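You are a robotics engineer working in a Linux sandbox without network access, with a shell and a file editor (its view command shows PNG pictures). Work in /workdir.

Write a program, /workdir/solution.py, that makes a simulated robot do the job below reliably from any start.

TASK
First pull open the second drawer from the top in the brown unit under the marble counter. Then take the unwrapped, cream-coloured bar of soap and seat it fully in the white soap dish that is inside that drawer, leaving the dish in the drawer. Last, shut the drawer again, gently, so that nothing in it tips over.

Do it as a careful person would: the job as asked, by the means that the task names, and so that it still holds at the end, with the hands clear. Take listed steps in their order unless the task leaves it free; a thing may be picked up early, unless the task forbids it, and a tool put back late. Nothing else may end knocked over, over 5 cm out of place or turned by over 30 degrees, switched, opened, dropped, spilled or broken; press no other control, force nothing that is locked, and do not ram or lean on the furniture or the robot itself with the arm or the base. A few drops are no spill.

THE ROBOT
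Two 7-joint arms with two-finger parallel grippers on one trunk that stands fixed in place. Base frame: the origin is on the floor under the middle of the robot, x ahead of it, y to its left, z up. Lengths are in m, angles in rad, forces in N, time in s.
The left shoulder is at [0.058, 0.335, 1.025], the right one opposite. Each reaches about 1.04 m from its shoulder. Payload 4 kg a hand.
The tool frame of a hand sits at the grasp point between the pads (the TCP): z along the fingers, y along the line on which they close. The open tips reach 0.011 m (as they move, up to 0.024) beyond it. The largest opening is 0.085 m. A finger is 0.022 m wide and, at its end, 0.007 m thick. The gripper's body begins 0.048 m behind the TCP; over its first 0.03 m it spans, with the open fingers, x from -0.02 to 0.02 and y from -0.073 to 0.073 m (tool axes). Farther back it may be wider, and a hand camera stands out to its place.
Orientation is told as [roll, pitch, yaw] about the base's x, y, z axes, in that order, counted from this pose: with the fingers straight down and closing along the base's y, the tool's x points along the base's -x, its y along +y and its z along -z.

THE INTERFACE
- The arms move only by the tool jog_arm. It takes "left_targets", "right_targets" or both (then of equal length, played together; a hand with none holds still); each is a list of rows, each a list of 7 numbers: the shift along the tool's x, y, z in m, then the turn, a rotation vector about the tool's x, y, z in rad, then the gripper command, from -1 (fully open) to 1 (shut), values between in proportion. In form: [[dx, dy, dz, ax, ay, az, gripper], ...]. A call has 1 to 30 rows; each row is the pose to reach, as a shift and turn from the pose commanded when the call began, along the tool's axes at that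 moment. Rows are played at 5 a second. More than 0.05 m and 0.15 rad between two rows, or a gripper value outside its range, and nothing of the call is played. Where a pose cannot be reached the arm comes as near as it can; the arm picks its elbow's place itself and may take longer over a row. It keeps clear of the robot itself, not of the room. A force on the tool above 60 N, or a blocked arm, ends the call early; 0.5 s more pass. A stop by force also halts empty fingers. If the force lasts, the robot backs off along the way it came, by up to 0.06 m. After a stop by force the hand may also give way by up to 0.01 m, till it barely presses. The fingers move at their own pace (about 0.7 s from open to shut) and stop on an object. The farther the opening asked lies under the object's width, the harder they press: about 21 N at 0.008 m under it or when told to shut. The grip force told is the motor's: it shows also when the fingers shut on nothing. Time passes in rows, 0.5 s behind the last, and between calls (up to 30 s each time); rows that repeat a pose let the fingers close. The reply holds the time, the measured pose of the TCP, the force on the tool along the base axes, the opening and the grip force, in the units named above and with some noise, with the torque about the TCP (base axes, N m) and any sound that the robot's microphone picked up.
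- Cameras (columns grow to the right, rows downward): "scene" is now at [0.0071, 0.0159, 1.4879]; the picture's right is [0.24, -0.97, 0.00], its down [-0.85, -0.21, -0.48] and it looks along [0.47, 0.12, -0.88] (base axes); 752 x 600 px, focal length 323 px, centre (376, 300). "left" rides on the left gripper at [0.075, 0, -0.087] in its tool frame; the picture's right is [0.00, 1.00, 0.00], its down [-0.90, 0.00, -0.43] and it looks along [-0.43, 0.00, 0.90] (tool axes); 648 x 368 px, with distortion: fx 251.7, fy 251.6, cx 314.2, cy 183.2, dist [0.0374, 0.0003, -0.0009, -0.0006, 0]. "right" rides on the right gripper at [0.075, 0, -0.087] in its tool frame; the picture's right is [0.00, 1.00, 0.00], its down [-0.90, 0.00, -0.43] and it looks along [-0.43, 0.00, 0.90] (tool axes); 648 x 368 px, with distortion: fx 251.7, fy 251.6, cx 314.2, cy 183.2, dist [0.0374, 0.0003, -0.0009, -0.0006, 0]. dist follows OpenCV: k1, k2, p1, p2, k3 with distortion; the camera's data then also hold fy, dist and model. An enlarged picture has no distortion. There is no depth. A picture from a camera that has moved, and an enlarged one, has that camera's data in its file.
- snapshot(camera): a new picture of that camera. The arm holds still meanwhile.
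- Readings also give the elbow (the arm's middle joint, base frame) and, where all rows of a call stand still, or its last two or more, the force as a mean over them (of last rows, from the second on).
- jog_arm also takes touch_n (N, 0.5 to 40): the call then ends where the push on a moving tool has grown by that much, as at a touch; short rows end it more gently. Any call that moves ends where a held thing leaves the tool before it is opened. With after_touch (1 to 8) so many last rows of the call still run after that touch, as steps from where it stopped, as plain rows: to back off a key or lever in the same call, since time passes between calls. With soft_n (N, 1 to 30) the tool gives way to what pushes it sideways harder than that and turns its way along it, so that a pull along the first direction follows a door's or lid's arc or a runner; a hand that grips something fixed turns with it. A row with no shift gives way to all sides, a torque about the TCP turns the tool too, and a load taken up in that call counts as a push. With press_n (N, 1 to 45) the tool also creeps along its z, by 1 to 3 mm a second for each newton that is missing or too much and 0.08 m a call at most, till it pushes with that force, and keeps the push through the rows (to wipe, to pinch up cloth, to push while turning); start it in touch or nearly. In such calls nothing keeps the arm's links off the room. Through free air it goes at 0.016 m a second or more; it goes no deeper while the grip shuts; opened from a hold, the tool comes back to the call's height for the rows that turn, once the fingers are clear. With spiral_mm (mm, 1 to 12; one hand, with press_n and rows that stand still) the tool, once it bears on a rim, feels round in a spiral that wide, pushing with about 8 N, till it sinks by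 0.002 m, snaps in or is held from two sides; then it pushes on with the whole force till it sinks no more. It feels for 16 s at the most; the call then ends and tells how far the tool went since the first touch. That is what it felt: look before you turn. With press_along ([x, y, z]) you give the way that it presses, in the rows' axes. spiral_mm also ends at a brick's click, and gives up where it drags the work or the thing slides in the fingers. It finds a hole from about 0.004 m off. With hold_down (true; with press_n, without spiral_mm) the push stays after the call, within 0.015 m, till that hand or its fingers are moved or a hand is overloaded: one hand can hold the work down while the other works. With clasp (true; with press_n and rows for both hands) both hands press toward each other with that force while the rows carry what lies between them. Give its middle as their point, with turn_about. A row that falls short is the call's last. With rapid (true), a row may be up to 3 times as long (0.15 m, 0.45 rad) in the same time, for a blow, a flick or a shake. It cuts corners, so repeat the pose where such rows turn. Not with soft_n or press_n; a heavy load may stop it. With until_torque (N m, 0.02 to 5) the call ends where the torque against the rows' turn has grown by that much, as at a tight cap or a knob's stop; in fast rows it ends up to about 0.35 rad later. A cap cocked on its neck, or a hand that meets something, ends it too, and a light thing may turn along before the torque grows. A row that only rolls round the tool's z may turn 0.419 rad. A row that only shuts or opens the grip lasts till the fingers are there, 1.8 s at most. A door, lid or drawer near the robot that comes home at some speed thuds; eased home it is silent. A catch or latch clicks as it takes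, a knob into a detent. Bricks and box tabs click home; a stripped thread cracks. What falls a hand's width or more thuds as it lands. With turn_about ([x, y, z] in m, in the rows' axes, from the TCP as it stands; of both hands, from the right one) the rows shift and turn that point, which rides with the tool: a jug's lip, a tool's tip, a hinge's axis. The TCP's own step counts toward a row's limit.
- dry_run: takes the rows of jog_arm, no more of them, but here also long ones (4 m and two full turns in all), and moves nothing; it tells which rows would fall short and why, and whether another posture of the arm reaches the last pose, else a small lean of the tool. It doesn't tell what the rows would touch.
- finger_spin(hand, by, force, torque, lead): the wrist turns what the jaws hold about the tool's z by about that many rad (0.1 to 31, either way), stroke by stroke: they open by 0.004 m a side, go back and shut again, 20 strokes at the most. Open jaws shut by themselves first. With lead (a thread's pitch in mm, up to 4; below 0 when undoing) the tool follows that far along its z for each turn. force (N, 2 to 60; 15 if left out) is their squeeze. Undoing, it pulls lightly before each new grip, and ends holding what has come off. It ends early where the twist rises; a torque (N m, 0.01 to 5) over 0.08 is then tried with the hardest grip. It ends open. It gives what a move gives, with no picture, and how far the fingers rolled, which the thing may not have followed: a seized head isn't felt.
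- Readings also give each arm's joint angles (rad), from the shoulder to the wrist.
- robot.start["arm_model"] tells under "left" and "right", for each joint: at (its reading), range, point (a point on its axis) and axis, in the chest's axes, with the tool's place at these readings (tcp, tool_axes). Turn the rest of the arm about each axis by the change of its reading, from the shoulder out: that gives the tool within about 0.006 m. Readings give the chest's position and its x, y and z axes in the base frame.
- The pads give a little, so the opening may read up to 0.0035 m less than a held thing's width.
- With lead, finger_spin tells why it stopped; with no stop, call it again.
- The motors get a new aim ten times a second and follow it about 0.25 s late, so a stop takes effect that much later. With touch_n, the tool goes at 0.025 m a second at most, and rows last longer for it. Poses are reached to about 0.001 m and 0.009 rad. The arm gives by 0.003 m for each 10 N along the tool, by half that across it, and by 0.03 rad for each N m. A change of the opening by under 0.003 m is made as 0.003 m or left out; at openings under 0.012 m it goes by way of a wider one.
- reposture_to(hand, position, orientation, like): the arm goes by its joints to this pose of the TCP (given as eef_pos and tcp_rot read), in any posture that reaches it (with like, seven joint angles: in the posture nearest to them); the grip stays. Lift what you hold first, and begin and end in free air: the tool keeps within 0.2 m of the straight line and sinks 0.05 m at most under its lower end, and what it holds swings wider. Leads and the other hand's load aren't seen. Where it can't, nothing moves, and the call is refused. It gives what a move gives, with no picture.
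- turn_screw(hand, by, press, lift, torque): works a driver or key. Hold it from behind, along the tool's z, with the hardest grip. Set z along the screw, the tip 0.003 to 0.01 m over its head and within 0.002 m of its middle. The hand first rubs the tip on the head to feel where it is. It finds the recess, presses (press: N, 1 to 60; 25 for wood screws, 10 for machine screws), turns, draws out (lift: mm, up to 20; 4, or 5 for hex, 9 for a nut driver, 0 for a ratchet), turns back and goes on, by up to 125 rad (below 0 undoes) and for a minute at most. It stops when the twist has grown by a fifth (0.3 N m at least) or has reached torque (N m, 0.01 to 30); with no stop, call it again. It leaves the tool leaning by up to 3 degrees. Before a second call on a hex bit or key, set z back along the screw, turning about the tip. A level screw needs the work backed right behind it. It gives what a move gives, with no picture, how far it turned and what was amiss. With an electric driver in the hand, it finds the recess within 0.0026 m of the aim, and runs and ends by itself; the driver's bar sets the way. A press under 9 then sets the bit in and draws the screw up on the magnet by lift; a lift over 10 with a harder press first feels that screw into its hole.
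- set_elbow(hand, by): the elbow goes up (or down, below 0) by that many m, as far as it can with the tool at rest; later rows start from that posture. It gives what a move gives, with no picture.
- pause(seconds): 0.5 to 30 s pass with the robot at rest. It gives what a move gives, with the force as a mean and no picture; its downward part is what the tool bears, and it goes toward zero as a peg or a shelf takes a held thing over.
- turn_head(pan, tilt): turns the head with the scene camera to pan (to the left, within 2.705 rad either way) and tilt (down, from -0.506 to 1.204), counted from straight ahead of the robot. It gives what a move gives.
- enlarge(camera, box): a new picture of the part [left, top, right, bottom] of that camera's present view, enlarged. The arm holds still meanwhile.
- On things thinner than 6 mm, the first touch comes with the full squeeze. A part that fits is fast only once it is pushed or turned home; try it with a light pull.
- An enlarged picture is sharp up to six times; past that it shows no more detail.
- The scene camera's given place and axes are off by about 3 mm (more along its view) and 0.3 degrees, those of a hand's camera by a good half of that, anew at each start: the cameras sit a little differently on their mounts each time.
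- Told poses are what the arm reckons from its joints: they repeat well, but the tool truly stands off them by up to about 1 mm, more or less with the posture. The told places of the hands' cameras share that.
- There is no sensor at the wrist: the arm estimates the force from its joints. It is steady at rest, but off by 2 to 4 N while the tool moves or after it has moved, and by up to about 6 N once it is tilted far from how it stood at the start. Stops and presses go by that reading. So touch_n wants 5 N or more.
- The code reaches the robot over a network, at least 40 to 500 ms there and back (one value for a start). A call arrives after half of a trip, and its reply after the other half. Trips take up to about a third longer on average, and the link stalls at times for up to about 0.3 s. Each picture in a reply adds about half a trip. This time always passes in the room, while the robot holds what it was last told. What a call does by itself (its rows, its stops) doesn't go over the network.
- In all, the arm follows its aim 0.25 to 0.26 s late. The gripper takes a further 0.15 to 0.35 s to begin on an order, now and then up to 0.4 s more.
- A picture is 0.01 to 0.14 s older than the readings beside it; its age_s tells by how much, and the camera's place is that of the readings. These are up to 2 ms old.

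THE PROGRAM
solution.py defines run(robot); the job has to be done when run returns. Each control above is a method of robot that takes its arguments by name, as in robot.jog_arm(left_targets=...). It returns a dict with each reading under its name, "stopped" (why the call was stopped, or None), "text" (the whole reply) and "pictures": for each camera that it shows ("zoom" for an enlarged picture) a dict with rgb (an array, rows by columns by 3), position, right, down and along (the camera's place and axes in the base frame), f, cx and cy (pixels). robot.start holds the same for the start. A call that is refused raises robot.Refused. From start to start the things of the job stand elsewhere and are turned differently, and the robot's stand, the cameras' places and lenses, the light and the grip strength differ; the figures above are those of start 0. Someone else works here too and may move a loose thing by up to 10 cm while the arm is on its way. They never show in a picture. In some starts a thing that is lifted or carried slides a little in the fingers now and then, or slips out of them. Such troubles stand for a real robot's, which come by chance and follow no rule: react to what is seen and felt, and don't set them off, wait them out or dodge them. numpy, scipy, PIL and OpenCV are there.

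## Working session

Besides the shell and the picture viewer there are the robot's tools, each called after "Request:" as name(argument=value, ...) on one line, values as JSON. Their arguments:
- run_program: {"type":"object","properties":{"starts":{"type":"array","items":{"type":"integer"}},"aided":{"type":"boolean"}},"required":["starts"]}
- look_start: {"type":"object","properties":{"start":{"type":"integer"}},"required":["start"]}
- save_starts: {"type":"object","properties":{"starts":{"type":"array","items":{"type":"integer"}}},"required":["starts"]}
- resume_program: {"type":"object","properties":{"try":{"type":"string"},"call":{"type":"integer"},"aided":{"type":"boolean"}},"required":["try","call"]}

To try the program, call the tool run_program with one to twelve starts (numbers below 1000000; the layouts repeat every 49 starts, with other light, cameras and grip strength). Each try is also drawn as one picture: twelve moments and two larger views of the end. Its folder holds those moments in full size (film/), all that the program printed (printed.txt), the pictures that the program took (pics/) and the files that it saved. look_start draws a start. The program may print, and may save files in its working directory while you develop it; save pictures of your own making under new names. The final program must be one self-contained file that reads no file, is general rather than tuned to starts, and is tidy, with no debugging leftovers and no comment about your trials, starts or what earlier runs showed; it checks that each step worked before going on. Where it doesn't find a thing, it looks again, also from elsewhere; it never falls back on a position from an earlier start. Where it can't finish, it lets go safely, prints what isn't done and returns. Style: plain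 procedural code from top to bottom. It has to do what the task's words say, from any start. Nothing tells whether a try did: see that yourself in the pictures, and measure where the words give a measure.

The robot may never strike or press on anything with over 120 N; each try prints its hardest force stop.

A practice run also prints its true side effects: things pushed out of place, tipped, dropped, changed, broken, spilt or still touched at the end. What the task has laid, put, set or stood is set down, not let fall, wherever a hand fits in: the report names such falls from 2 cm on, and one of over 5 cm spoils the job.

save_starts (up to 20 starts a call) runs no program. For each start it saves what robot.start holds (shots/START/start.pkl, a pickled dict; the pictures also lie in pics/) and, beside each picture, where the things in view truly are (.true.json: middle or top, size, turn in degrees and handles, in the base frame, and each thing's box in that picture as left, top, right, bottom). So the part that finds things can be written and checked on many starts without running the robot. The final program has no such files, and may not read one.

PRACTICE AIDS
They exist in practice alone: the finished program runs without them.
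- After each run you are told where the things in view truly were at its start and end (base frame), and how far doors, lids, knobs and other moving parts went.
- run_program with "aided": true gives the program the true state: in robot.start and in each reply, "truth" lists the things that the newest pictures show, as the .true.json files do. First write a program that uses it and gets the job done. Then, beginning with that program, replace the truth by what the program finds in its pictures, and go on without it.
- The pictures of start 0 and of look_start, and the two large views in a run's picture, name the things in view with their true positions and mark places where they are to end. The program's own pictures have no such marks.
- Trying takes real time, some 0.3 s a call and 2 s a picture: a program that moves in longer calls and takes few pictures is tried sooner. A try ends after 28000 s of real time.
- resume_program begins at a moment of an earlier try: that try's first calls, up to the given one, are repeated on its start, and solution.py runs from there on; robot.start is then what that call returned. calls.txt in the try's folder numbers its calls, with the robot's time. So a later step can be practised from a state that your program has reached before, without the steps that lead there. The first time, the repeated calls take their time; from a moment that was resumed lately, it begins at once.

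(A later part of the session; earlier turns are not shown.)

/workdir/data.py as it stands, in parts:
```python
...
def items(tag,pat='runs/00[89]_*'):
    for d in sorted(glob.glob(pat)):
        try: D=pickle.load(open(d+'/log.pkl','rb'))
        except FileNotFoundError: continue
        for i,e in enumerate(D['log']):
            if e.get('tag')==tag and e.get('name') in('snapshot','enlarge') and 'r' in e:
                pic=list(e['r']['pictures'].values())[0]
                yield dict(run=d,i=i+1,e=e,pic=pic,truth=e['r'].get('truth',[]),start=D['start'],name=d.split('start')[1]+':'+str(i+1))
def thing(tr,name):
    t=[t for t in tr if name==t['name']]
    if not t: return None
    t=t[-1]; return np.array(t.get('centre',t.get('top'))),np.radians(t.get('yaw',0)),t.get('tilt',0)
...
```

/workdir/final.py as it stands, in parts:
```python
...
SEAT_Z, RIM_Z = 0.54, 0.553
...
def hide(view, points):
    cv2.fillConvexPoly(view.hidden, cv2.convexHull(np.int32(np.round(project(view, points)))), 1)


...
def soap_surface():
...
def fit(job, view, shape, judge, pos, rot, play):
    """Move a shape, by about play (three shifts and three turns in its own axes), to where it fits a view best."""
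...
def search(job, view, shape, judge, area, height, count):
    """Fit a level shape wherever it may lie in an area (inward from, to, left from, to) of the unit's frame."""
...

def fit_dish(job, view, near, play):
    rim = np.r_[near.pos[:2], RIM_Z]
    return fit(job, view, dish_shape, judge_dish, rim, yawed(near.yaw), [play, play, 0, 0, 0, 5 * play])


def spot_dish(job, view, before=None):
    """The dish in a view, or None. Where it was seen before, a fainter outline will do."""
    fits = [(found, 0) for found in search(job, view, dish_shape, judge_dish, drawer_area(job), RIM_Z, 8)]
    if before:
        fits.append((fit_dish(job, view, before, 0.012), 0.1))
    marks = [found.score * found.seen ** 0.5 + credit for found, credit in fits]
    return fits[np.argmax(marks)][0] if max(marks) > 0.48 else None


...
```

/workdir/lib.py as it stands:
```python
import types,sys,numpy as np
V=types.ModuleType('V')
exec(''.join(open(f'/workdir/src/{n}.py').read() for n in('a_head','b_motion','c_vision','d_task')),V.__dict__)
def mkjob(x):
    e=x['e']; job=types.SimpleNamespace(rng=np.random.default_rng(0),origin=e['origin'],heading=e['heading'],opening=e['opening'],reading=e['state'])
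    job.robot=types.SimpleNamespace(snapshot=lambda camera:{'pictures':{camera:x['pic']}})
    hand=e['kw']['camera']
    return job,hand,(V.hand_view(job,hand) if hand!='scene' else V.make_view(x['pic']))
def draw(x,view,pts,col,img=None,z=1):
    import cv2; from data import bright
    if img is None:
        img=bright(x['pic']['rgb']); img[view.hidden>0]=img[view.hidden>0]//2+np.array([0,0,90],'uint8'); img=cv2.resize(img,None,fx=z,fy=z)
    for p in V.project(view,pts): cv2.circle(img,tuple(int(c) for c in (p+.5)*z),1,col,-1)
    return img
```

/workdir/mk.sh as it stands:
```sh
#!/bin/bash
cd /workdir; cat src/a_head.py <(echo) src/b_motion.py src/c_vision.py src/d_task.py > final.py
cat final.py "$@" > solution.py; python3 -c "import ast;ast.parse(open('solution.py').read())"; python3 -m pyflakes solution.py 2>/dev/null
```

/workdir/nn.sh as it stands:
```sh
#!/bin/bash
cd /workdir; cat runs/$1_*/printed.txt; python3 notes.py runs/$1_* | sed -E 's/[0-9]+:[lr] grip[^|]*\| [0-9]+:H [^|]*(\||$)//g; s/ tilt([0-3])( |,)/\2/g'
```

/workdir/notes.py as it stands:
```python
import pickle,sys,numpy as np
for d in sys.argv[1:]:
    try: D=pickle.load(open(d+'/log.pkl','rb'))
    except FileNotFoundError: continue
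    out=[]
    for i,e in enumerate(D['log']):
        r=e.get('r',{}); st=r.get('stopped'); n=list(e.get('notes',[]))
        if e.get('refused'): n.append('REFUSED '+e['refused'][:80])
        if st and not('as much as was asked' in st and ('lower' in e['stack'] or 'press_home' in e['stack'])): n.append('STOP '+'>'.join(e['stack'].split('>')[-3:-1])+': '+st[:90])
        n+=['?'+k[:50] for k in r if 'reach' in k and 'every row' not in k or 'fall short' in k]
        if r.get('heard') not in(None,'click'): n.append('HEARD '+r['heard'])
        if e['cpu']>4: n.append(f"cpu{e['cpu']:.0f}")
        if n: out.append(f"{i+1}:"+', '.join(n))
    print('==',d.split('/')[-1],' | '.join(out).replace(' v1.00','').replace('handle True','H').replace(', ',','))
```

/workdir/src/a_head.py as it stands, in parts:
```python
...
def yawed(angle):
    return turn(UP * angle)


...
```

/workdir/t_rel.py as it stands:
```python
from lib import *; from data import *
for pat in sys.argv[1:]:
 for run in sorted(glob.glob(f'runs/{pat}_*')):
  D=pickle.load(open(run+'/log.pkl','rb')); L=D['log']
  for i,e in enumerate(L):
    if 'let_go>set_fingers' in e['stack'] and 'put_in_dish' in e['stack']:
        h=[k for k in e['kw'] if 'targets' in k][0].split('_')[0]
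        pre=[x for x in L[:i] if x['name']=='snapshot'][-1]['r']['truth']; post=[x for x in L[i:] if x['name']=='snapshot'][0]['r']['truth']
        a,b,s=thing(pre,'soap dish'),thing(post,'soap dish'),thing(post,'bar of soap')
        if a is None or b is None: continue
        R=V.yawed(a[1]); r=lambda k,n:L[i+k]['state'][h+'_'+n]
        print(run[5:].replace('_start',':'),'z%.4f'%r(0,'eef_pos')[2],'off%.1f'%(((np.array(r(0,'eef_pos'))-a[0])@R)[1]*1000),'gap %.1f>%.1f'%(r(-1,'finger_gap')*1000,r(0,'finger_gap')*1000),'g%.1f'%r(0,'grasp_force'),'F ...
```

```bash
cd /workdir && ./nn.sh 026 | grep -E 'start(79|68|27|63)' | sed 's/.*\(| [0-9]*:[lr] \)/\1/' | cut -c1-700; python3 showlog.py all runs/026_start63 | cut -c1-130 | sed -n '2,54p' | grep -v -E 'snaps|dry_r' | cut -c1-110
```

```text
| 73:r tilt25 | 74:soap s0.76 e[-1,-1] -2d L0.28 | 76:soap s0.72 e[1,1] -1d L0.24 | 79:load [-1,0,9] true [0,0,11] | 83:load [-1,0,9] true [0,1,11],dish s0.54 v0.72 e[-1,0] 0d | 86:load [-1,0,9] true [-1,-1,11],hover s0.54 v0.51 e[-4,1] 2d | 89:lower -0.3 | 94:dish s0.67 e[-1,0] -1d,soap s0.87 e[0,-2] -1d L0.31,seated True | 
| 61:l tilt-10 | 62:soap s0.86 e[1,0] 3d L0.45 | 64:soap s0.86 e[0,0] 1d L0.42 | 67:load [1,0,8] true [1,1,10] | 71:load [1,0,9] true [1,0,9],dish s0.73 e[2,2] 1d | 74:load [1,0,8] true [0,1,11],hover s0.74 v0.50 e[2,0] 1d | 77:lower 0.2 | 82:dish s0.68 e[0,1] 0d,soap s0.85 e[1,2] 1d L0.21,seated True |   
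| 22:l tilt-20 | 23:soap s0.77 e[-2,-1] 0d L0.39 | 25:soap s0.68 e[-1,-2] 1d L0.17 | 28:load [3,0,8] true [2,0,10] | 32:load [4,0,8] true [2,0,10],dish s0.64 v0.83 e[-2,-2] 1d | 35:load [4,0,8] true [2,0,11],hover s0.69 v0.56 e[-4,-2] 1d | 38:lower 1.2 | 43:dish s0.71 v0.92 e[-2,-3] 0d,soap s0.78 e[-3,-4] -1d L0.23,seated True | 
| 43:l | 44:soap s0.85 e[-1,2] 1d L0.37 | 46:soap s0.80 e[-1,2] -1d L0.30 | 49:load [1,0,8] true [0,0,9] | 53:load [0,0,8] true [0,0,8],dish s0.57 v0.66 e[-14,-1] -1d | 56:load [-3,0,8] true [0,-1,9],hover s0.54 v0.49 e[-11,-2] 0d | 59:lower -0.2 | 64:dish s0.78 e[0,-1] -0d,soap s0.83 e[0,2] 1d L0.28,seated True |  
1 jog_a stroke>begin>set_fingers t5 r [0.524, -0.344, 0.992] F[0.0, 0.0, 0.1] g0.0319 o0.000   
2 repos stroke>begin>travel t10 r [0.565, -0.119, 0.66] F[1.3, 0.5, 0.5] g0.0319 o0.000 q[ 0.87  1.08  0.52  1
3 repos stroke>begin>travel t14 r [0.571, -0.189, 0.613] F[0.8, 0.5, -0.1] g0.0319 o0.000 q[ 1.05  1.46  0.37 
6 jog_a stroke>glide>jog t16 r [0.563, -0.179, 0.613] F[1.5, -1.0, 0.0] g0.0319 o0.000   
7 jog_a stroke>glide>jog t17 r [0.622, -0.18, 0.572] F[0.2, -0.2, 1.9] g0.0319 o0.000   
8 jog_a stroke>glide>jog t19 r [0.646, -0.179, 0.555] F[-0.8, 0.4, 2.8] g0.0319 o0.000   
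9 jog_a open_drawer>stroke>set_fingers t22 r [0.646, -0.179, 0.556] F[-0.1, 0.3, 4.1] g0.0116 o0.000   
10 jog_a stroke>slide_held_drawer>jog t25 r [0.583, -0.179, 0.556] F[9.1, -1.1, 12.6] g0.0116 o0.000   
11 jog_a stroke>slide_held_drawer>jog t27 r [0.553, -0.179, 0.556] F[8.3, -1.7, 12.7] g0.0116 o0.063   
12 jog_a open_drawer>stroke>set_fingers t29 r [0.553, -0.179, 0.556] F[1.5, -0.8, 0.1] g0.0319 o0.093   
13 jog_a stroke>glide>jog t31 r [0.522, -0.18, 0.566] F[1.2, -0.5, 1.4] g0.0319 o0.093   
14 jog_a stroke>glide>jog t32 r [0.464, -0.18, 0.606] F[1.9, -0.1, -0.1] g0.0319 o0.093   
15 repos begin>make_way>travel t37 r [0.63, -0.095, 0.872] F[0.6, -0.3, 0.5] g0.0319 o0.093 q[ 1.13  1.06  0.3
16 repos begin>make_way>travel t40 r [0.791, -0.331, 1.091] F[0.3, -0.1, 1.2] g0.0319 o0.093 q[ 0.63  0.73  0.
17 jog_a stroke>begin>set_fingers t42 l [0.516, 0.168, 0.994] F[0.5, 2.1, 0.1] g0.0319 o0.093   
18 repos stroke>begin>travel t50 l [0.52, 0.024, 0.68] F[1.0, 1.9, 1.2] g0.0319 o0.093 q[ 0.44  1.24 -0.66  1.
19 repos stroke>begin>travel t53 l [0.542, -0.18, 0.664] F[1.3, 1.0, 2.0] g0.0319 o0.093 q[ 0.62  1.4  -0.85  
22 jog_a stroke>glide>jog t55 l [0.542, -0.18, 0.665] F[1.8, 0.5, 0.3] g0.0319 o0.093   
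23 jog_a stroke>glide>jog t57 l [0.542, -0.18, 0.584] F[1.9, 0.7, 0.5] g0.0319 o0.093   
24 jog_a stroke>glide>jog t59 l [0.554, -0.18, 0.558] F[1.7, 1.2, 2.6] g0.0319 o0.093   
25 jog_a open_drawer>stroke>set_fingers t61 l [0.556, -0.18, 0.558] F[3.5, 0.8, 4.1] g0.0116 o0.093   
26 jog_a stroke>slide_held_drawer>jog t65 l [0.438, -0.18, 0.558] F[7.4, -0.4, 2.6] g0.0116 o0.093   
27 jog_a stroke>slide_held_drawer>jog t68 l [0.372, -0.18, 0.559] F[7.7, -2.0, 0.6] g0.0116 o0.211   
28 jog_a open_drawer>stroke>set_fingers t70 l [0.372, -0.18, 0.559] F[3.1, 0.6, 1.0] g0.0319 o0.277   
29 jog_a stroke>glide>jog t72 l [0.355, -0.18, 0.586] F[1.1, 0.3, -0.2] g0.0319 o0.277   
30 jog_a stroke>glide>jog t73 l [0.355, -0.179, 0.666] F[0.6, 0.4, -0.8] g0.0319 o0.277   
31 repos begin>make_way>travel t76 r [0.812, -0.377, 1.213] F[-0.3, -0.7, 2.0] g0.0319 o0.277 q[ 0.55  0.69  0
32 jog_a stroke>begin>set_fingers t78 l [0.355, -0.179, 0.666] F[0.3, 0.4, -1.2] g0.042 o0.277   
33 repos stroke>begin>travel t81 l [0.419, -0.18, 0.729] F[1.9, 1.0, -0.4] g0.042 o0.277 q[ 0.57  1.32 -1.04  
36 jog_a stroke>glide>jog t83 l [0.42, -0.179, 0.729] F[1.4, 1.8, 0.9] g0.042 o0.277   
37 jog_a stroke>glide>jog t85 l [0.419, -0.18, 0.648] F[1.0, 0.4, 0.6] g0.042 o0.277   
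38 jog_a stroke>glide>jog t87 l [0.42, -0.18, 0.619] F[0.9, 1.1, 1.2] g0.042 o0.277   
39 jog_a open_drawer>stroke>set_fingers t89 l [0.422, -0.18, 0.62] F[3.8, 0.0, 1.7] g0.0181 o0.277   
40 jog_a stroke>slide_held_drawer>jog t92 l [0.35, -0.18, 0.62] F[6.6, 0.5, 0.4] g0.0181 o0.277   
41 jog_a open_drawer>stroke>set_fingers t94 l [0.35, -0.18, 0.62] F[2.1, 0.5, 0.6] g0.0416 o0.349   
42 jog_a stroke>glide>jog t96 l [0.348, -0.181, 0.65] F[1.6, 1.1, -0.6] g0.0416 o0.349   
43 jog_a stroke>glide>jog t98 l [0.347, -0.18, 0.729] F[1.2, 1.4, 0.8] g0.0416 o0.349   
44 enlar find_dish>views_of>scene_view   
45 repos clear_view>make_way>travel t100 l [0.512, -0.14, 0.745] F[0.4, 1.2, 0.5] g0.0416 o0.349 q[ 0.49  1.22
46 enlar find_dish>views_of>scene_view   
47 enlar find_soap>views_of>scene_view   
48 repos clear_view>make_way>travel t107 l [0.587, 0.016, 0.827] F[2.7, 0.7, 0.4] g0.0416 o0.349 q[ 0.41  1.02
49 repos clear_view>make_way>travel t108 l [0.752, 0.081, 0.86] F[1.4, 0.9, 0.1] g0.0416 o0.349 q[ 0.37  1.09 
50 enlar find_soap>views_of>scene_view   
51 repos begin>make_way>travel t113 r [0.785, -0.396, 1.363] F[1.1, -0.5, 1.7] g0.0319 o0.349 q[ 0.54  0.52  0
52 jog_a seat_soap>begin>set_fingers t115 l [0.752, 0.081, 0.86] F[0.8, 0.1, -0.1] g0.0851 o0.349   
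53 repos seat_soap>begin>travel t117 l [0.756, 0.186, 0.861] F[1.5, 0.0, 0.2] g0.0851 o0.349 q[-0.04  1.11 -0.
```

```bash
cd /workdir && cat t_show.py; ls t_*.py; ./nn.sh 026 | grep -E 'start79' | cut -c1-300
```

```text
from t_like import *
ims=[];labs=[]
for a in sys.argv[2:]:
    s,i=a.split(':'); run=f'runs/{sys.argv[1]}_start{s}'; D=pickle.load(open(run+'/log.pkl','rb')); e=D['log'][int(i)-1]
    x=dict(e=e,pic=list(e['r']['pictures'].values())[0],start=D['start']); job,hand,view=full_view(x)
    img=bright(x['pic']['rgb']); 
    cs,_=cv2.findContours(view.hidden,cv2.RETR_LIST,cv2.CHAIN_APPROX_NONE); cv2.drawContours(img,cs,-1,(0,0,255),1)
    ims.append(img); labs.append(a)
sheet(ims,3,640,'pics/t_show.jpg',labs)
t_cal.py
t_cover.py
t_cover2.py
t_cover3.py
t_dish.py
t_dish2.py
t_dish3.py
t_dish4.py
t_dish5.py
t_dish6.py
t_dish7.py
t_edge.py
t_fp.py
t_front.py
t_handle.py
t_handle2.py
t_head.py
t_like.py
t_like2.py
t_like3.py
t_like4.py
t_like5.py
t_like6.py
t_like7.py
t_like8.py
t_like9.py
t_load.py
t_load2.py
t_look.py
t_moves.py
t_plan.py
t_rel.py
t_seat.py
t_show.py
t_soap.py
t_unit.py
== 026_start79   31:dish none (in view) | 35:dish s0.63 e[-4,-1] -0d | 36:soap none (in view) | 38:soap s0.88 e[4,3] -2d L0.54 | 39:cpu4 | 43:l | 44:soap s0.85 e[-1,2] 1d L0.37 | 46:soap s0.80 e[-1,2] -1d L0.30 | 49:load [1,0,8] true [0,0,9] | 53:load [0,0,8] true [0,0,8],dish s0.57 v0.66 e[-14,-1] 
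```

```bash
cd /workdir && cat t_like.py | head -30; python3 t_show.py 026 79:53 79:56 79:64 27:86 68:35 77:63
```

```text
# collect candidates of the soap search with the truth, for tuning the likeness
from lib import *; from data import *
import os
out=pickle.load(open('cands.pkl','rb')) if os.path.exists('cands.pkl') else {}
def full_view(x):
    job,hand,view=mkjob(x)
    if hand=='scene':
        job.arms={h:V.arm_model(x['start'],h) for h in V.HANDS}; job.gap={h:job.reading[h+'_finger_gap'] for h in V.HANDS}
        ring=V.turn(np.outer(np.linspace(0,2*np.pi,16),view.axes[:,2]))@view.axes[:,0]
        for h in V.HANDS:
            (c,),r=V.arm_balls(job,h,V.joints(job,h)[None])
            for a,p,b in zip(c,[job.arms[h].points[1],*c],r): V.hide(view,np.vstack([a+b*ring,p+b*ring]))
    return job,hand,view
if __name__=='__main__':
  for pat in sys.argv[1:]:
   n26=0
   for tag in('counter','soap','find_soap','pick_up','take_hold','seated','see_seated'):
    for x in items(tag,pat):
        key=(x['run'],x['i'])
        if key in out: continue
        if '014_start26' in x['run'] and x['i']>50 and x['i'] not in(97,): continue
        job,hand,view=full_view(x)
        if hand!='scene' and job.reading[hand+'_finger_gap']<0.06: continue
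        d=thing(x['truth'],'bar of soap')
        if 'seated' in tag:
            if d is None: continue
            area,h=V.area_round(job,d[0],0.05),V.SEAT_Z+0.015
        elif hand=='scene':
            c=V.project(view,V.from_unit(job,[0.2,0.15,0.748])); c2=V.project(view,V.from_unit(job,[np.mean(V.drawer_area(job)[:2]),0,0.54]))
            mid=np.array(view.hidden.shape[::-1])/2
```

View /workdir/pics/t_show.jpg

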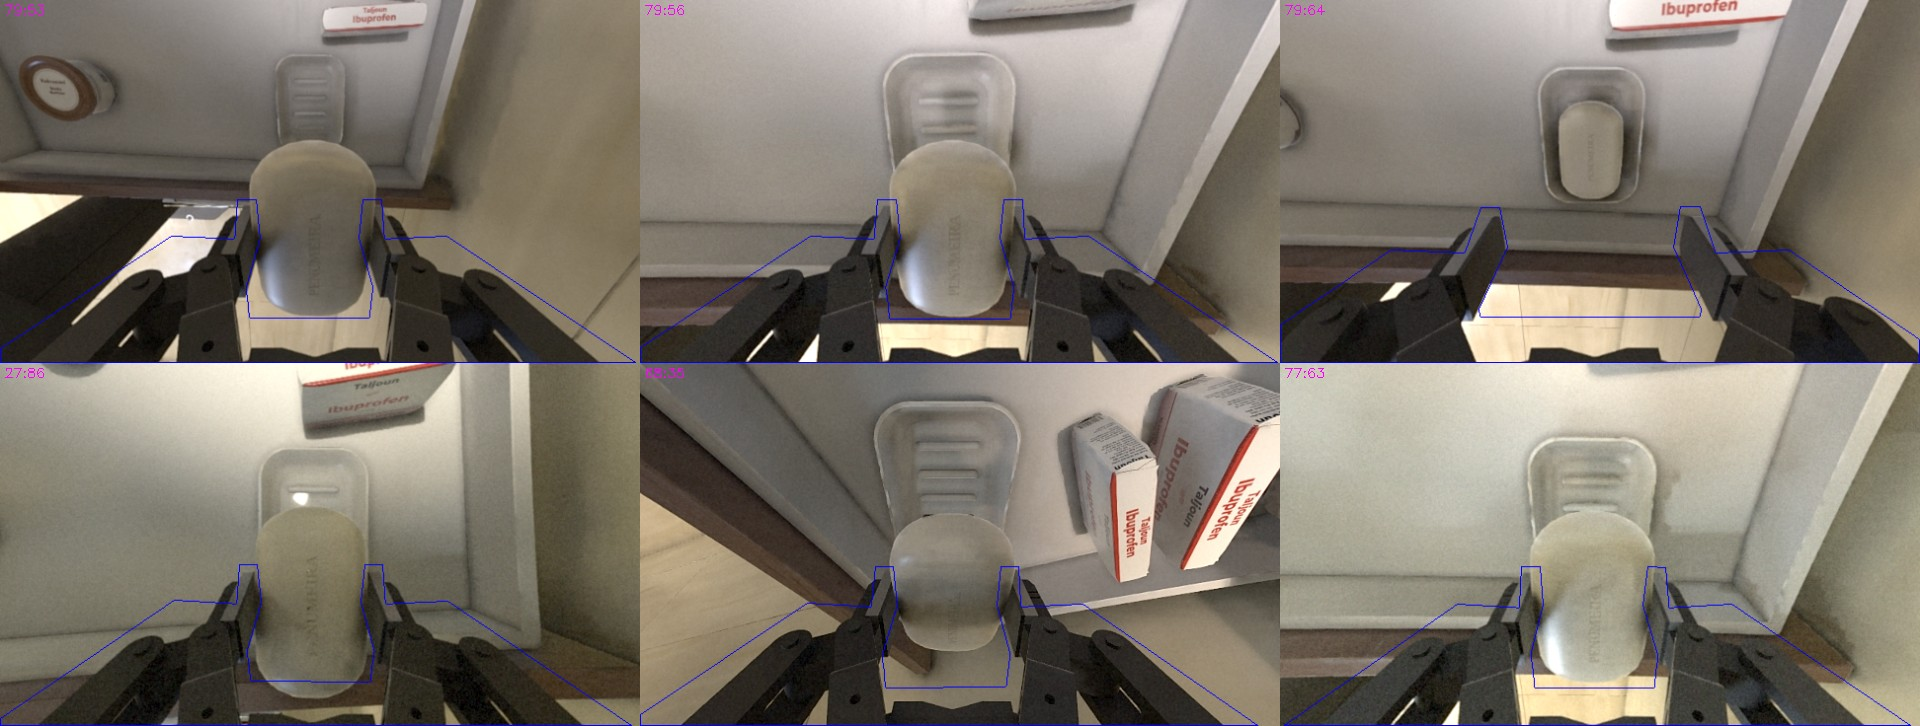

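```bash
cd /workdir && cat data.py lib.py | head -70
```

```text
import pickle,glob,numpy as np,cv2
def items(tag,pat='runs/00[89]_*'):
    for d in sorted(glob.glob(pat)):
        try: D=pickle.load(open(d+'/log.pkl','rb'))
        except FileNotFoundError: continue
        for i,e in enumerate(D['log']):
            if e.get('tag')==tag and e.get('name') in('snapshot','enlarge') and 'r' in e:
                pic=list(e['r']['pictures'].values())[0]
                yield dict(run=d,i=i+1,e=e,pic=pic,truth=e['r'].get('truth',[]),start=D['start'],name=d.split('start')[1]+':'+str(i+1))
def thing(tr,name):
    t=[t for t in tr if name==t['name']]
    if not t: return None
    t=t[-1]; return np.array(t.get('centre',t.get('top'))),np.radians(t.get('yaw',0)),t.get('tilt',0)
def bright(a):
    a=a/255.; return ((a/max(np.percentile(a,99.5),.1)).clip(0,1)**0.7*255).astype('uint8')
def sheet(ims,cols,w,out,labels=None):
    ims=[cv2.resize(i,(w,int(i.shape[0]*w/i.shape[1])),interpolation=cv2.INTER_AREA) for i in ims]
    h=max(i.shape[0] for i in ims); W=np.zeros((h*((len(ims)+cols-1)//cols),w*cols,3),'uint8')
    for k,i in enumerate(ims):
        i=i.copy()
        if labels: cv2.putText(i,labels[k],(4,14),0,0.45,(255,0,255),1)
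        W[k//cols*h:k//cols*h+i.shape[0],k%cols*w:k%cols*w+w]=i
    cv2.imwrite(out,W[...,::-1],[cv2.IMWRITE_JPEG_QUALITY,90])
def starts(rng=range(36)):
    import json
    for s in rng:
        d=pickle.load(open(f'shots/{s}/start.pkl','rb')); T=json.load(open(f'shots/{s}/pics/000_scene.true.json'))['things']
        t=[t for t in T if t['name'].startswith('second')][0]
        yield s,d,T,np.array(t['handles'][0]),np.arctan2(-t['axis'][1],-t['axis'][0])
import types,sys,numpy as np
V=types.ModuleType('V')
exec(''.join(open(f'/workdir/src/{n}.py').read() for n in('a_head','b_motion','c_vision','d_task')),V.__dict__)
def mkjob(x):
    e=x['e']; job=types.SimpleNamespace(rng=np.random.default_rng(0),origin=e['origin'],heading=e['heading'],opening=e['opening'],reading=e['state'])
    job.robot=types.SimpleNamespace(snapshot=lambda camera:{'pictures':{camera:x['pic']}})
    hand=e['kw']['camera']
    return job,hand,(V.hand_view(job,hand) if hand!='scene' else V.make_view(x['pic']))
def draw(x,view,pts,col,img=None,z=1):
    import cv2; from data import bright
    if img is None:
        img=bright(x['pic']['rgb']); img[view.hidden>0]=img[view.hidden>0]//2+np.array([0,0,90],'uint8'); img=cv2.resize(img,None,fx=z,fy=z)
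    for p in V.project(view,pts): cv2.circle(img,tuple(int(c) for c in (p+.5)*z),1,col,-1)
    return img
```

```bash
cd /workdir && cat > t_hover.py <<'E'
from lib import *; from data import *
from types import SimpleNamespace as NS
from multiprocessing import Pool
X=[x for pat in('runs/01[6-9]_*','runs/02*_*') for x in items('put_in_dish',pat) if any(n.startswith('hover') for n in x['e']['notes'])]
def one(k):
    x=X[k]; job,hand,view=mkjob(x); d=thing(x['truth'],'soap dish'); s=thing(x['truth'],'bar of soap')
    if d is None or s is None: return None
    R=V.yawed(s[1]); V.hide(view,s[0]+1.1*V.soap_surface()@R.T)
    Rd=V.yawed(d[1]); out=[]
    for pl,pa in((0.006,0.006),(0.012,0.006),(0.018,0.006),(0.018,0.004)):
        row=[]
        for off in(-0.014,-0.006,0,0.006,0.014):
            p=np.r_[(d[0]+Rd@[off,0.001,0])[:2],V.RIM_Z]
            f=V.fit(job,view,V.dish_shape,V.judge_dish,p,V.yawed(d[1]+0.015),[pl,pa,0,0,0,0.03])
            row.append([*((f.pos-d[0])@Rd)[:2]*1000,f.score])
        out.append(row)
    return x['run'][5:]+':'+str(x['i']),np.array(out)
with Pool(8) as P: r=[a for a in P.map(one,range(len(X))) if a]
A=np.array([a[1] for a in r]); print(len(A))
for v in range(A.shape[1]):
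    e=np.abs(A[:,v,:,0]); print(v,'n>6 per offset',(e>6).sum(0),'max',e.max(0).round(),'across max',np.abs(A[:,v,:,1]).max().round(1),'min score',A[:,v,:,2].min(0).round(2))
for n,a in r:
    if (np.abs(a[2,:,0])>6).any(): print(n,a[2,:,0].round(),a[2,:,2].round(2))
E
nproc; time python3 t_hover.py
```

```text
2
98
0 n>6 per offset [90  4 16 22 91] max [22.  7.  9. 13. 21.] across max 9.7 min score [0.   0.   0.   0.19 0.  ]
1 n>6 per offset [38 18 19 19 44] max [25. 10. 13. 13. 26.] across max 7.9 min score [0.   0.   0.29 0.29 0.19]
2 n>6 per offset [18 19 19 19 18] max [14. 15. 15. 13. 14.] across max 6.9 min score [0.   0.28 0.3  0.29 0.29]
3 n>6 per offset [19 19 19 19 18] max [14. 14. 13. 14. 15.] across max 5.3 min score [0.   0.28 0.29 0.29 0.29]
019_start29:60 [-7. -7. -7. -7. -6.] [0.48 0.48 0.47 0.48 0.44]
019_start29:66 [-7. -7. -7. -7. -6.] [0.49 0.47 0.46 0.48 0.43]
019_start29:92 [7. 7. 7. 7. 7.] [0.53 0.53 0.53 0.53 0.53]
020_start27:96 [8. 8. 8. 9. 8.] [0.34 0.36 0.35 0.35 0.34]
020_start27:102 [-14.  15.   9.  10.   9.] [0.   0.31 0.3  0.3  0.3 ]
020_start27:108 [-14.   8.   9.   8.   8.] [0.   0.35 0.37 0.39 0.35]
020_start27:114 [7. 8. 7. 8. 8.] [0.35 0.39 0.36 0.4  0.41]
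020_start27:140 [-14.  14.  14.  13.  14.] [0.   0.31 0.31 0.3  0.32]
020_start27:146 [-14.  14.  14.  10.  10.] [0.   0.31 0.33 0.3  0.31]
020_start27:152 [-14.   8.   8.  10.   8.] [0.   0.33 0.33 0.32 0.33]
020_start27:158 [-14.   9.  14.   9.   9.] [0.   0.3  0.31 0.31 0.3 ]
020_start27:184 [-14.   8.   8.   8.   8.] [0.   0.32 0.3  0.32 0.32]
020_start27:190 [-14.   8.   8.   9.   8.] [0.   0.36 0.37 0.37 0.37]
020_start27:196 [-14.  14.  14.   9.   9.] [0.   0.33 0.33 0.32 0.32]
020_start27:202 [-14.   9.   9.   9.   9.] [0.   0.35 0.35 0.35 0.34]
020_start27:228 [-14.  15.  15.   9.   9.] [0.   0.31 0.31 0.29 0.29]
020_start27:234 [5. 9. 8. 8. 9.] [0.11 0.32 0.33 0.33 0.32]
020_start27:240 [8. 9. 9. 9. 9.] [0.27 0.31 0.3  0.3  0.32]
020_start27:246 [-14.   8.   8.   8.   8.] [0.   0.39 0.36 0.37 0.36]
real	0m35.316s
user	1m5.588s
sys	0m1.832s
```

```bash
cd /workdir && python3 - <<'E'
p='src/c_vision.py'; s=open(p).read()
old=s[s.index("def fit_dish("):s.index("def spot_dish")]
new='''def fit_dish(job, view, near, play):
    """Fit the dish near a place. It is least sure lengthwise, as the held soap hides one of its ends."""
    rim = np.r_[near.pos[:2], RIM_Z]
    return fit(job, view, dish_shape, judge_dish, rim, yawed(near.yaw), [0.018, play, 0, 0, 0, 5 * play])


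'''
s=s.replace(old,new); open(p,'w').write(s)
E
./mk.sh src/z_dev.py; python3 - <<'E'
import ast,re
src=open('/workdir/final.py').read(); t=ast.parse(src)
names=[n.name for n in t.body if isinstance(n,(ast.FunctionDef,ast.ClassDef))]+[x.id for n in t.body if isinstance(n,ast.Assign) for x in ast.walk(n.targets[0]) if isinstance(x,ast.Name)]
print('unused',[n for n in names if len(re.findall(r'\b'+n+r'\b',src))<2]); print(len(src.splitlines()),max(map(len,src.splitlines())))
print([l for l in src.splitlines() if re.search(r'truth|open\(|pickle|start \d|trial[^s]|debug|TODO',l)])
E
```

```text
unused []
1131 120
[]
```

Request:
run_program(starts=[79,76,82,56], aided=true)

```text
start 79: the program ran to its end; ended at 205 s after 92 calls; force stops 0; side effects: none; picture: runs/027_start79/film.png
truly, at the start (base frame, m): second vanity drawer middle [0.799, 0.329, 0.538], slid to 0.0 (shut 0.0, open 0.575); bar of soap middle [0.542, 0.336, 0.763], turned 21.0 degrees
truly, at the end (base frame, m): second vanity drawer middle [0.799, 0.329, 0.538], slid to 0.0 (shut 0.0, open 0.575); bar of soap middle [0.789, 0.145, 0.555], turned 47.0 degrees; soap dish middle [0.786, 0.144, 0.542], turned -132.0 degrees; lid middle [0.584, 0.354, 0.578], turned -45.0 degrees; body butter jar middle [0.584, 0.354, 0.555], turned -45.0 degrees; top vanity drawer middle [0.799, 0.329, 0.653], slid to 0.0 (shut 0.0, open 0.575); medicine box middle [0.895, 0.17, 0.561], turned -40.0 degrees; lid middle [0.782, 0.396, 0.578], turned -45.0 degrees; clay mask jar middle [0.782, 0.396, 0.555], turned -45.0 degrees; third vanity drawer middle [0.799, 0.329, 0.423], slid to 0.0 (shut 0.0, open 0.575); medicine box middle [0.927, 0.202, 0.561], turned -48.0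 degrees
truly, parts that move: second vanity drawer slides from 0 (shut) to 575 (open) mm: 0 at the start, 0 to 335.7 on the way, 0 at the end; top vanity drawer slides from 0 (shut) to 575 (open) mm: 0 at the start, 0 to 0 on the way, 0 at the end; third vanity drawer slides from 0 (shut) to 575 (open) mm: 0 at the start, 0 to 0 on the way, 0 at the end; bottom vanity drawer slides from 0 (shut) to 575 (open) mm: 0 at the start, 0 to 0 on the way, 0 at the end

start 76: the program ran to its end; ended at 179 s after 95 calls; force stops 0; side effects: none; picture: runs/027_start76/film.png
truly, at the start (base frame, m): second vanity drawer middle [0.941, 0.329, 0.538], slid to 0.0 (shut 0.0, open 0.575); bar of soap middle [0.781, 0.191, 0.763], turned -45.0 degrees
truly, at the end (base frame, m): second vanity drawer middle [0.941, 0.329, 0.538], slid to 0.0 (shut 0.0, open 0.575); bar of soap middle [0.931, 0.134, 0.555], turned 43.0 degrees; lid middle [0.725, 0.354, 0.578], turned -45.0 degrees; body butter jar middle [0.725, 0.354, 0.555], turned -45.0 degrees; top vanity drawer middle [0.941, 0.329, 0.653], slid to 0.0 (shut 0.0, open 0.575); lid middle [0.923, 0.396, 0.578], turned -45.0 degrees; third vanity drawer middle [0.941, 0.329, 0.423], slid to 0.0 (shut 0.0, open 0.575)
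truly, parts that move: second vanity drawer slides from 0 (shut) to 575 (open) mm: 0 at the start, 0 to 339.3 on the way, 0 at the end; top vanity drawer slides from 0 (shut) to 575 (open) mm: 0 at the start, 0 to 0 on the way, 0 at the end; third vanity drawer slides from 0 (shut) to 575 (open) mm: 0 at the start, 0 to 0 on the way, 0 at the end; bottom vanity drawer slides from 0 (shut) to 575 (open) mm: 0 at the start, 0 to 0 on the way, 0 at the end; soap pump bottle pump slides from 0 (shut) to 13 (open) mm: -0 at the start, -0 to -0 on the way, -0 at the end

start 82: the program ran to its end; ended at 182 s after 80 calls; force stops 0; side effects: none; picture: runs/027_start82/film.png
truly, at the start (base frame, m): second vanity drawer middle [0.976, 0.223, 0.538], slid to 0.0 (shut 0.0, open 0.575); bar of soap middle [0.72, 0.286, 0.763], turned 20.0 degrees
truly, at the end (base frame, m): second vanity drawer middle [0.976, 0.223, 0.538], slid to 0.0 (shut 0.0, open 0.575); bar of soap middle [0.9, 0.083, 0.555], turned 93.0 degrees; soap dish middle [0.902, 0.081, 0.542], turned -86.0 degrees; lid middle [0.761, 0.248, 0.578], turned -45.0 degrees; body butter jar middle [0.761, 0.248, 0.555], turned -45.0 degrees; medicine box middle [1.072, 0.064, 0.561], turned -40.0 degrees; top vanity drawer middle [0.976, 0.223, 0.653], slid to 0.0 (shut 0.0, open 0.575); medicine box middle [1.104, 0.096, 0.561], turned -48.0 degrees; lid middle [0.959, 0.29, 0.578], turned -45.0 degrees; third vanity drawer middle [0.976, 0.223, 0.423], slid to 0.0 (shut 0.0, open 0.575); clay mask jar middle [0.959, 0.29, 0.555], turned -45.0 degrees
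truly, parts that move: second vanity drawer slides from 0 (shut) to 575 (open) mm: 0 at the start, 0 to 344.7 on the way, 0 at the end; top vanity drawer slides from 0 (shut) to 575 (open) mm: 0 at the start, 0 to 0 on the way, 0 at the end; third vanity drawer slides from 0 (shut) to 575 (open) mm: 0 at the start, 0 to 0 on the way, 0 at the end; bottom vanity drawer slides from 0 (shut) to 575 (open) mm: 0 at the start, 0 to 0 on the way, 0 at the end

start 56: the program ran to its end; ended at 231 s after 109 calls; force stops 0; side effects: none; picture: runs/027_start56/film.png
truly, at the start (base frame, m): second vanity drawer middle [0.948, -0.183, 0.538], slid to 0.0 (shut 0.0, open 0.575); bar of soap middle [0.799, 0.187, 0.763], turned 7.0 degrees
truly, at the end (base frame, m): second vanity drawer middle [0.948, -0.183, 0.538], slid to 0.0 (shut 0.0, open 0.575); bar of soap middle [0.839, -0.166, 0.555], turned 58.0 degrees; soap dish middle [0.839, -0.169, 0.542], turned -123.0 degrees; lid middle [0.813, -0.013, 0.578], turned -90.0 degrees; top vanity drawer middle [0.948, -0.183, 0.653], slid to 0.0 (shut 0.0, open 0.575); medicine box middle [0.903, -0.363, 0.561], turned -85.0 degrees; lid middle [0.983, -0.123, 0.578], turned -90.0 degrees; medicine box middle [0.948, -0.363, 0.561], turned -93.0 degrees; third vanity drawer middle [0.948, -0.183, 0.423], slid to 0.0 (shut 0.0, open 0.575); clay mask jar middle [0.983, -0.123, 0.555], turned -90.0 degrees
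truly, parts that move: second vanity drawer slides from 0 (shut) to 575 (open) mm: 0 at the start, 0 to 351.1 on the way, 0 at the end; top vanity drawer slides from 0 (shut) to 575 (open) mm: 0 at the start, 0 to 0 on the way, 0 at the end; third vanity drawer slides from 0 (shut) to 575 (open) mm: 0 at the start, 0 to 0 on the way, 0 at the end; bottom vanity drawer slides from 0 (shut) to 575 (open) mm: 0 at the start, 0 to 0 on the way, 0 at the end
```

```bash
cd /workdir && python3 t_rel.py 027; python3 showlog.py odd runs/027_* | cut -c1-200; ./nn.sh 027 | grep -o -E '== [0-9a-z_]*|[0-9]+:lower[^|]*|[0-9]+:[lr] [^|]*|seated [TF]|hover[^|]*' | cut -c1-42 | tr '\n' ';'
```

```text
027:56 z0.5672 off-0.1 gap 53.1>63.5 g0.1 Fz [-3.4, -1.9, -2.8] dish [0, 0] soap [-3, -2, 13]
027:76 z0.5693 off0.7 gap 53.6>63.2 g0.0 Fz [-1.0, 0.5, 1.3] dish [0, 0] soap [0, 1, 13]
027:79 z0.5664 off0.9 gap 53.5>63.6 g0.4 Fz [-1.3, 0.3, -0.8] dish [1, 1] soap [-3, 2, 13]
027:82 z0.5691 off2.9 gap 53.6>62.7 g0.0 Fz [-1.4, 0.0, -0.7] dish [0, 2] soap [-2, -2, 13]
== runs/027_start56 cpu max 2.4
== runs/027_start76 cpu max 4.9
== runs/027_start79 cpu max 4.0
== runs/027_start82 cpu max 2.3
== 027_start56;50:l tilt-10 ;hover s0.74 v0.52 e[1,0] 2d ;66:lower 0.9 ;seated T;== 027_start76;22:l tilt-20 relay ;33:l tilt-20 relay ;44:lower 0.9 ;57:r tilt25 ;hover s0.69 v0.48 e[1,-1] 2d ;73:lower -0.6 ;seated T;== 027_start79;43:l ;hover s0.70 v0.48 e[0,-1] -1d ;59:lower 0.5 ;seated T;== 027_start82;19:l relay ;30:lower 0.1 ;42:r tilt20 ;hover s0.77 v0.48 e[-1,-3] 0d ;58:lower -0.4 ;seated T;
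```

```bash
cd /workdir && ./mk.sh && cmp final.py solution.py && tail -18 solution.py && md5sum solution.py
```

```text
(no output)
```

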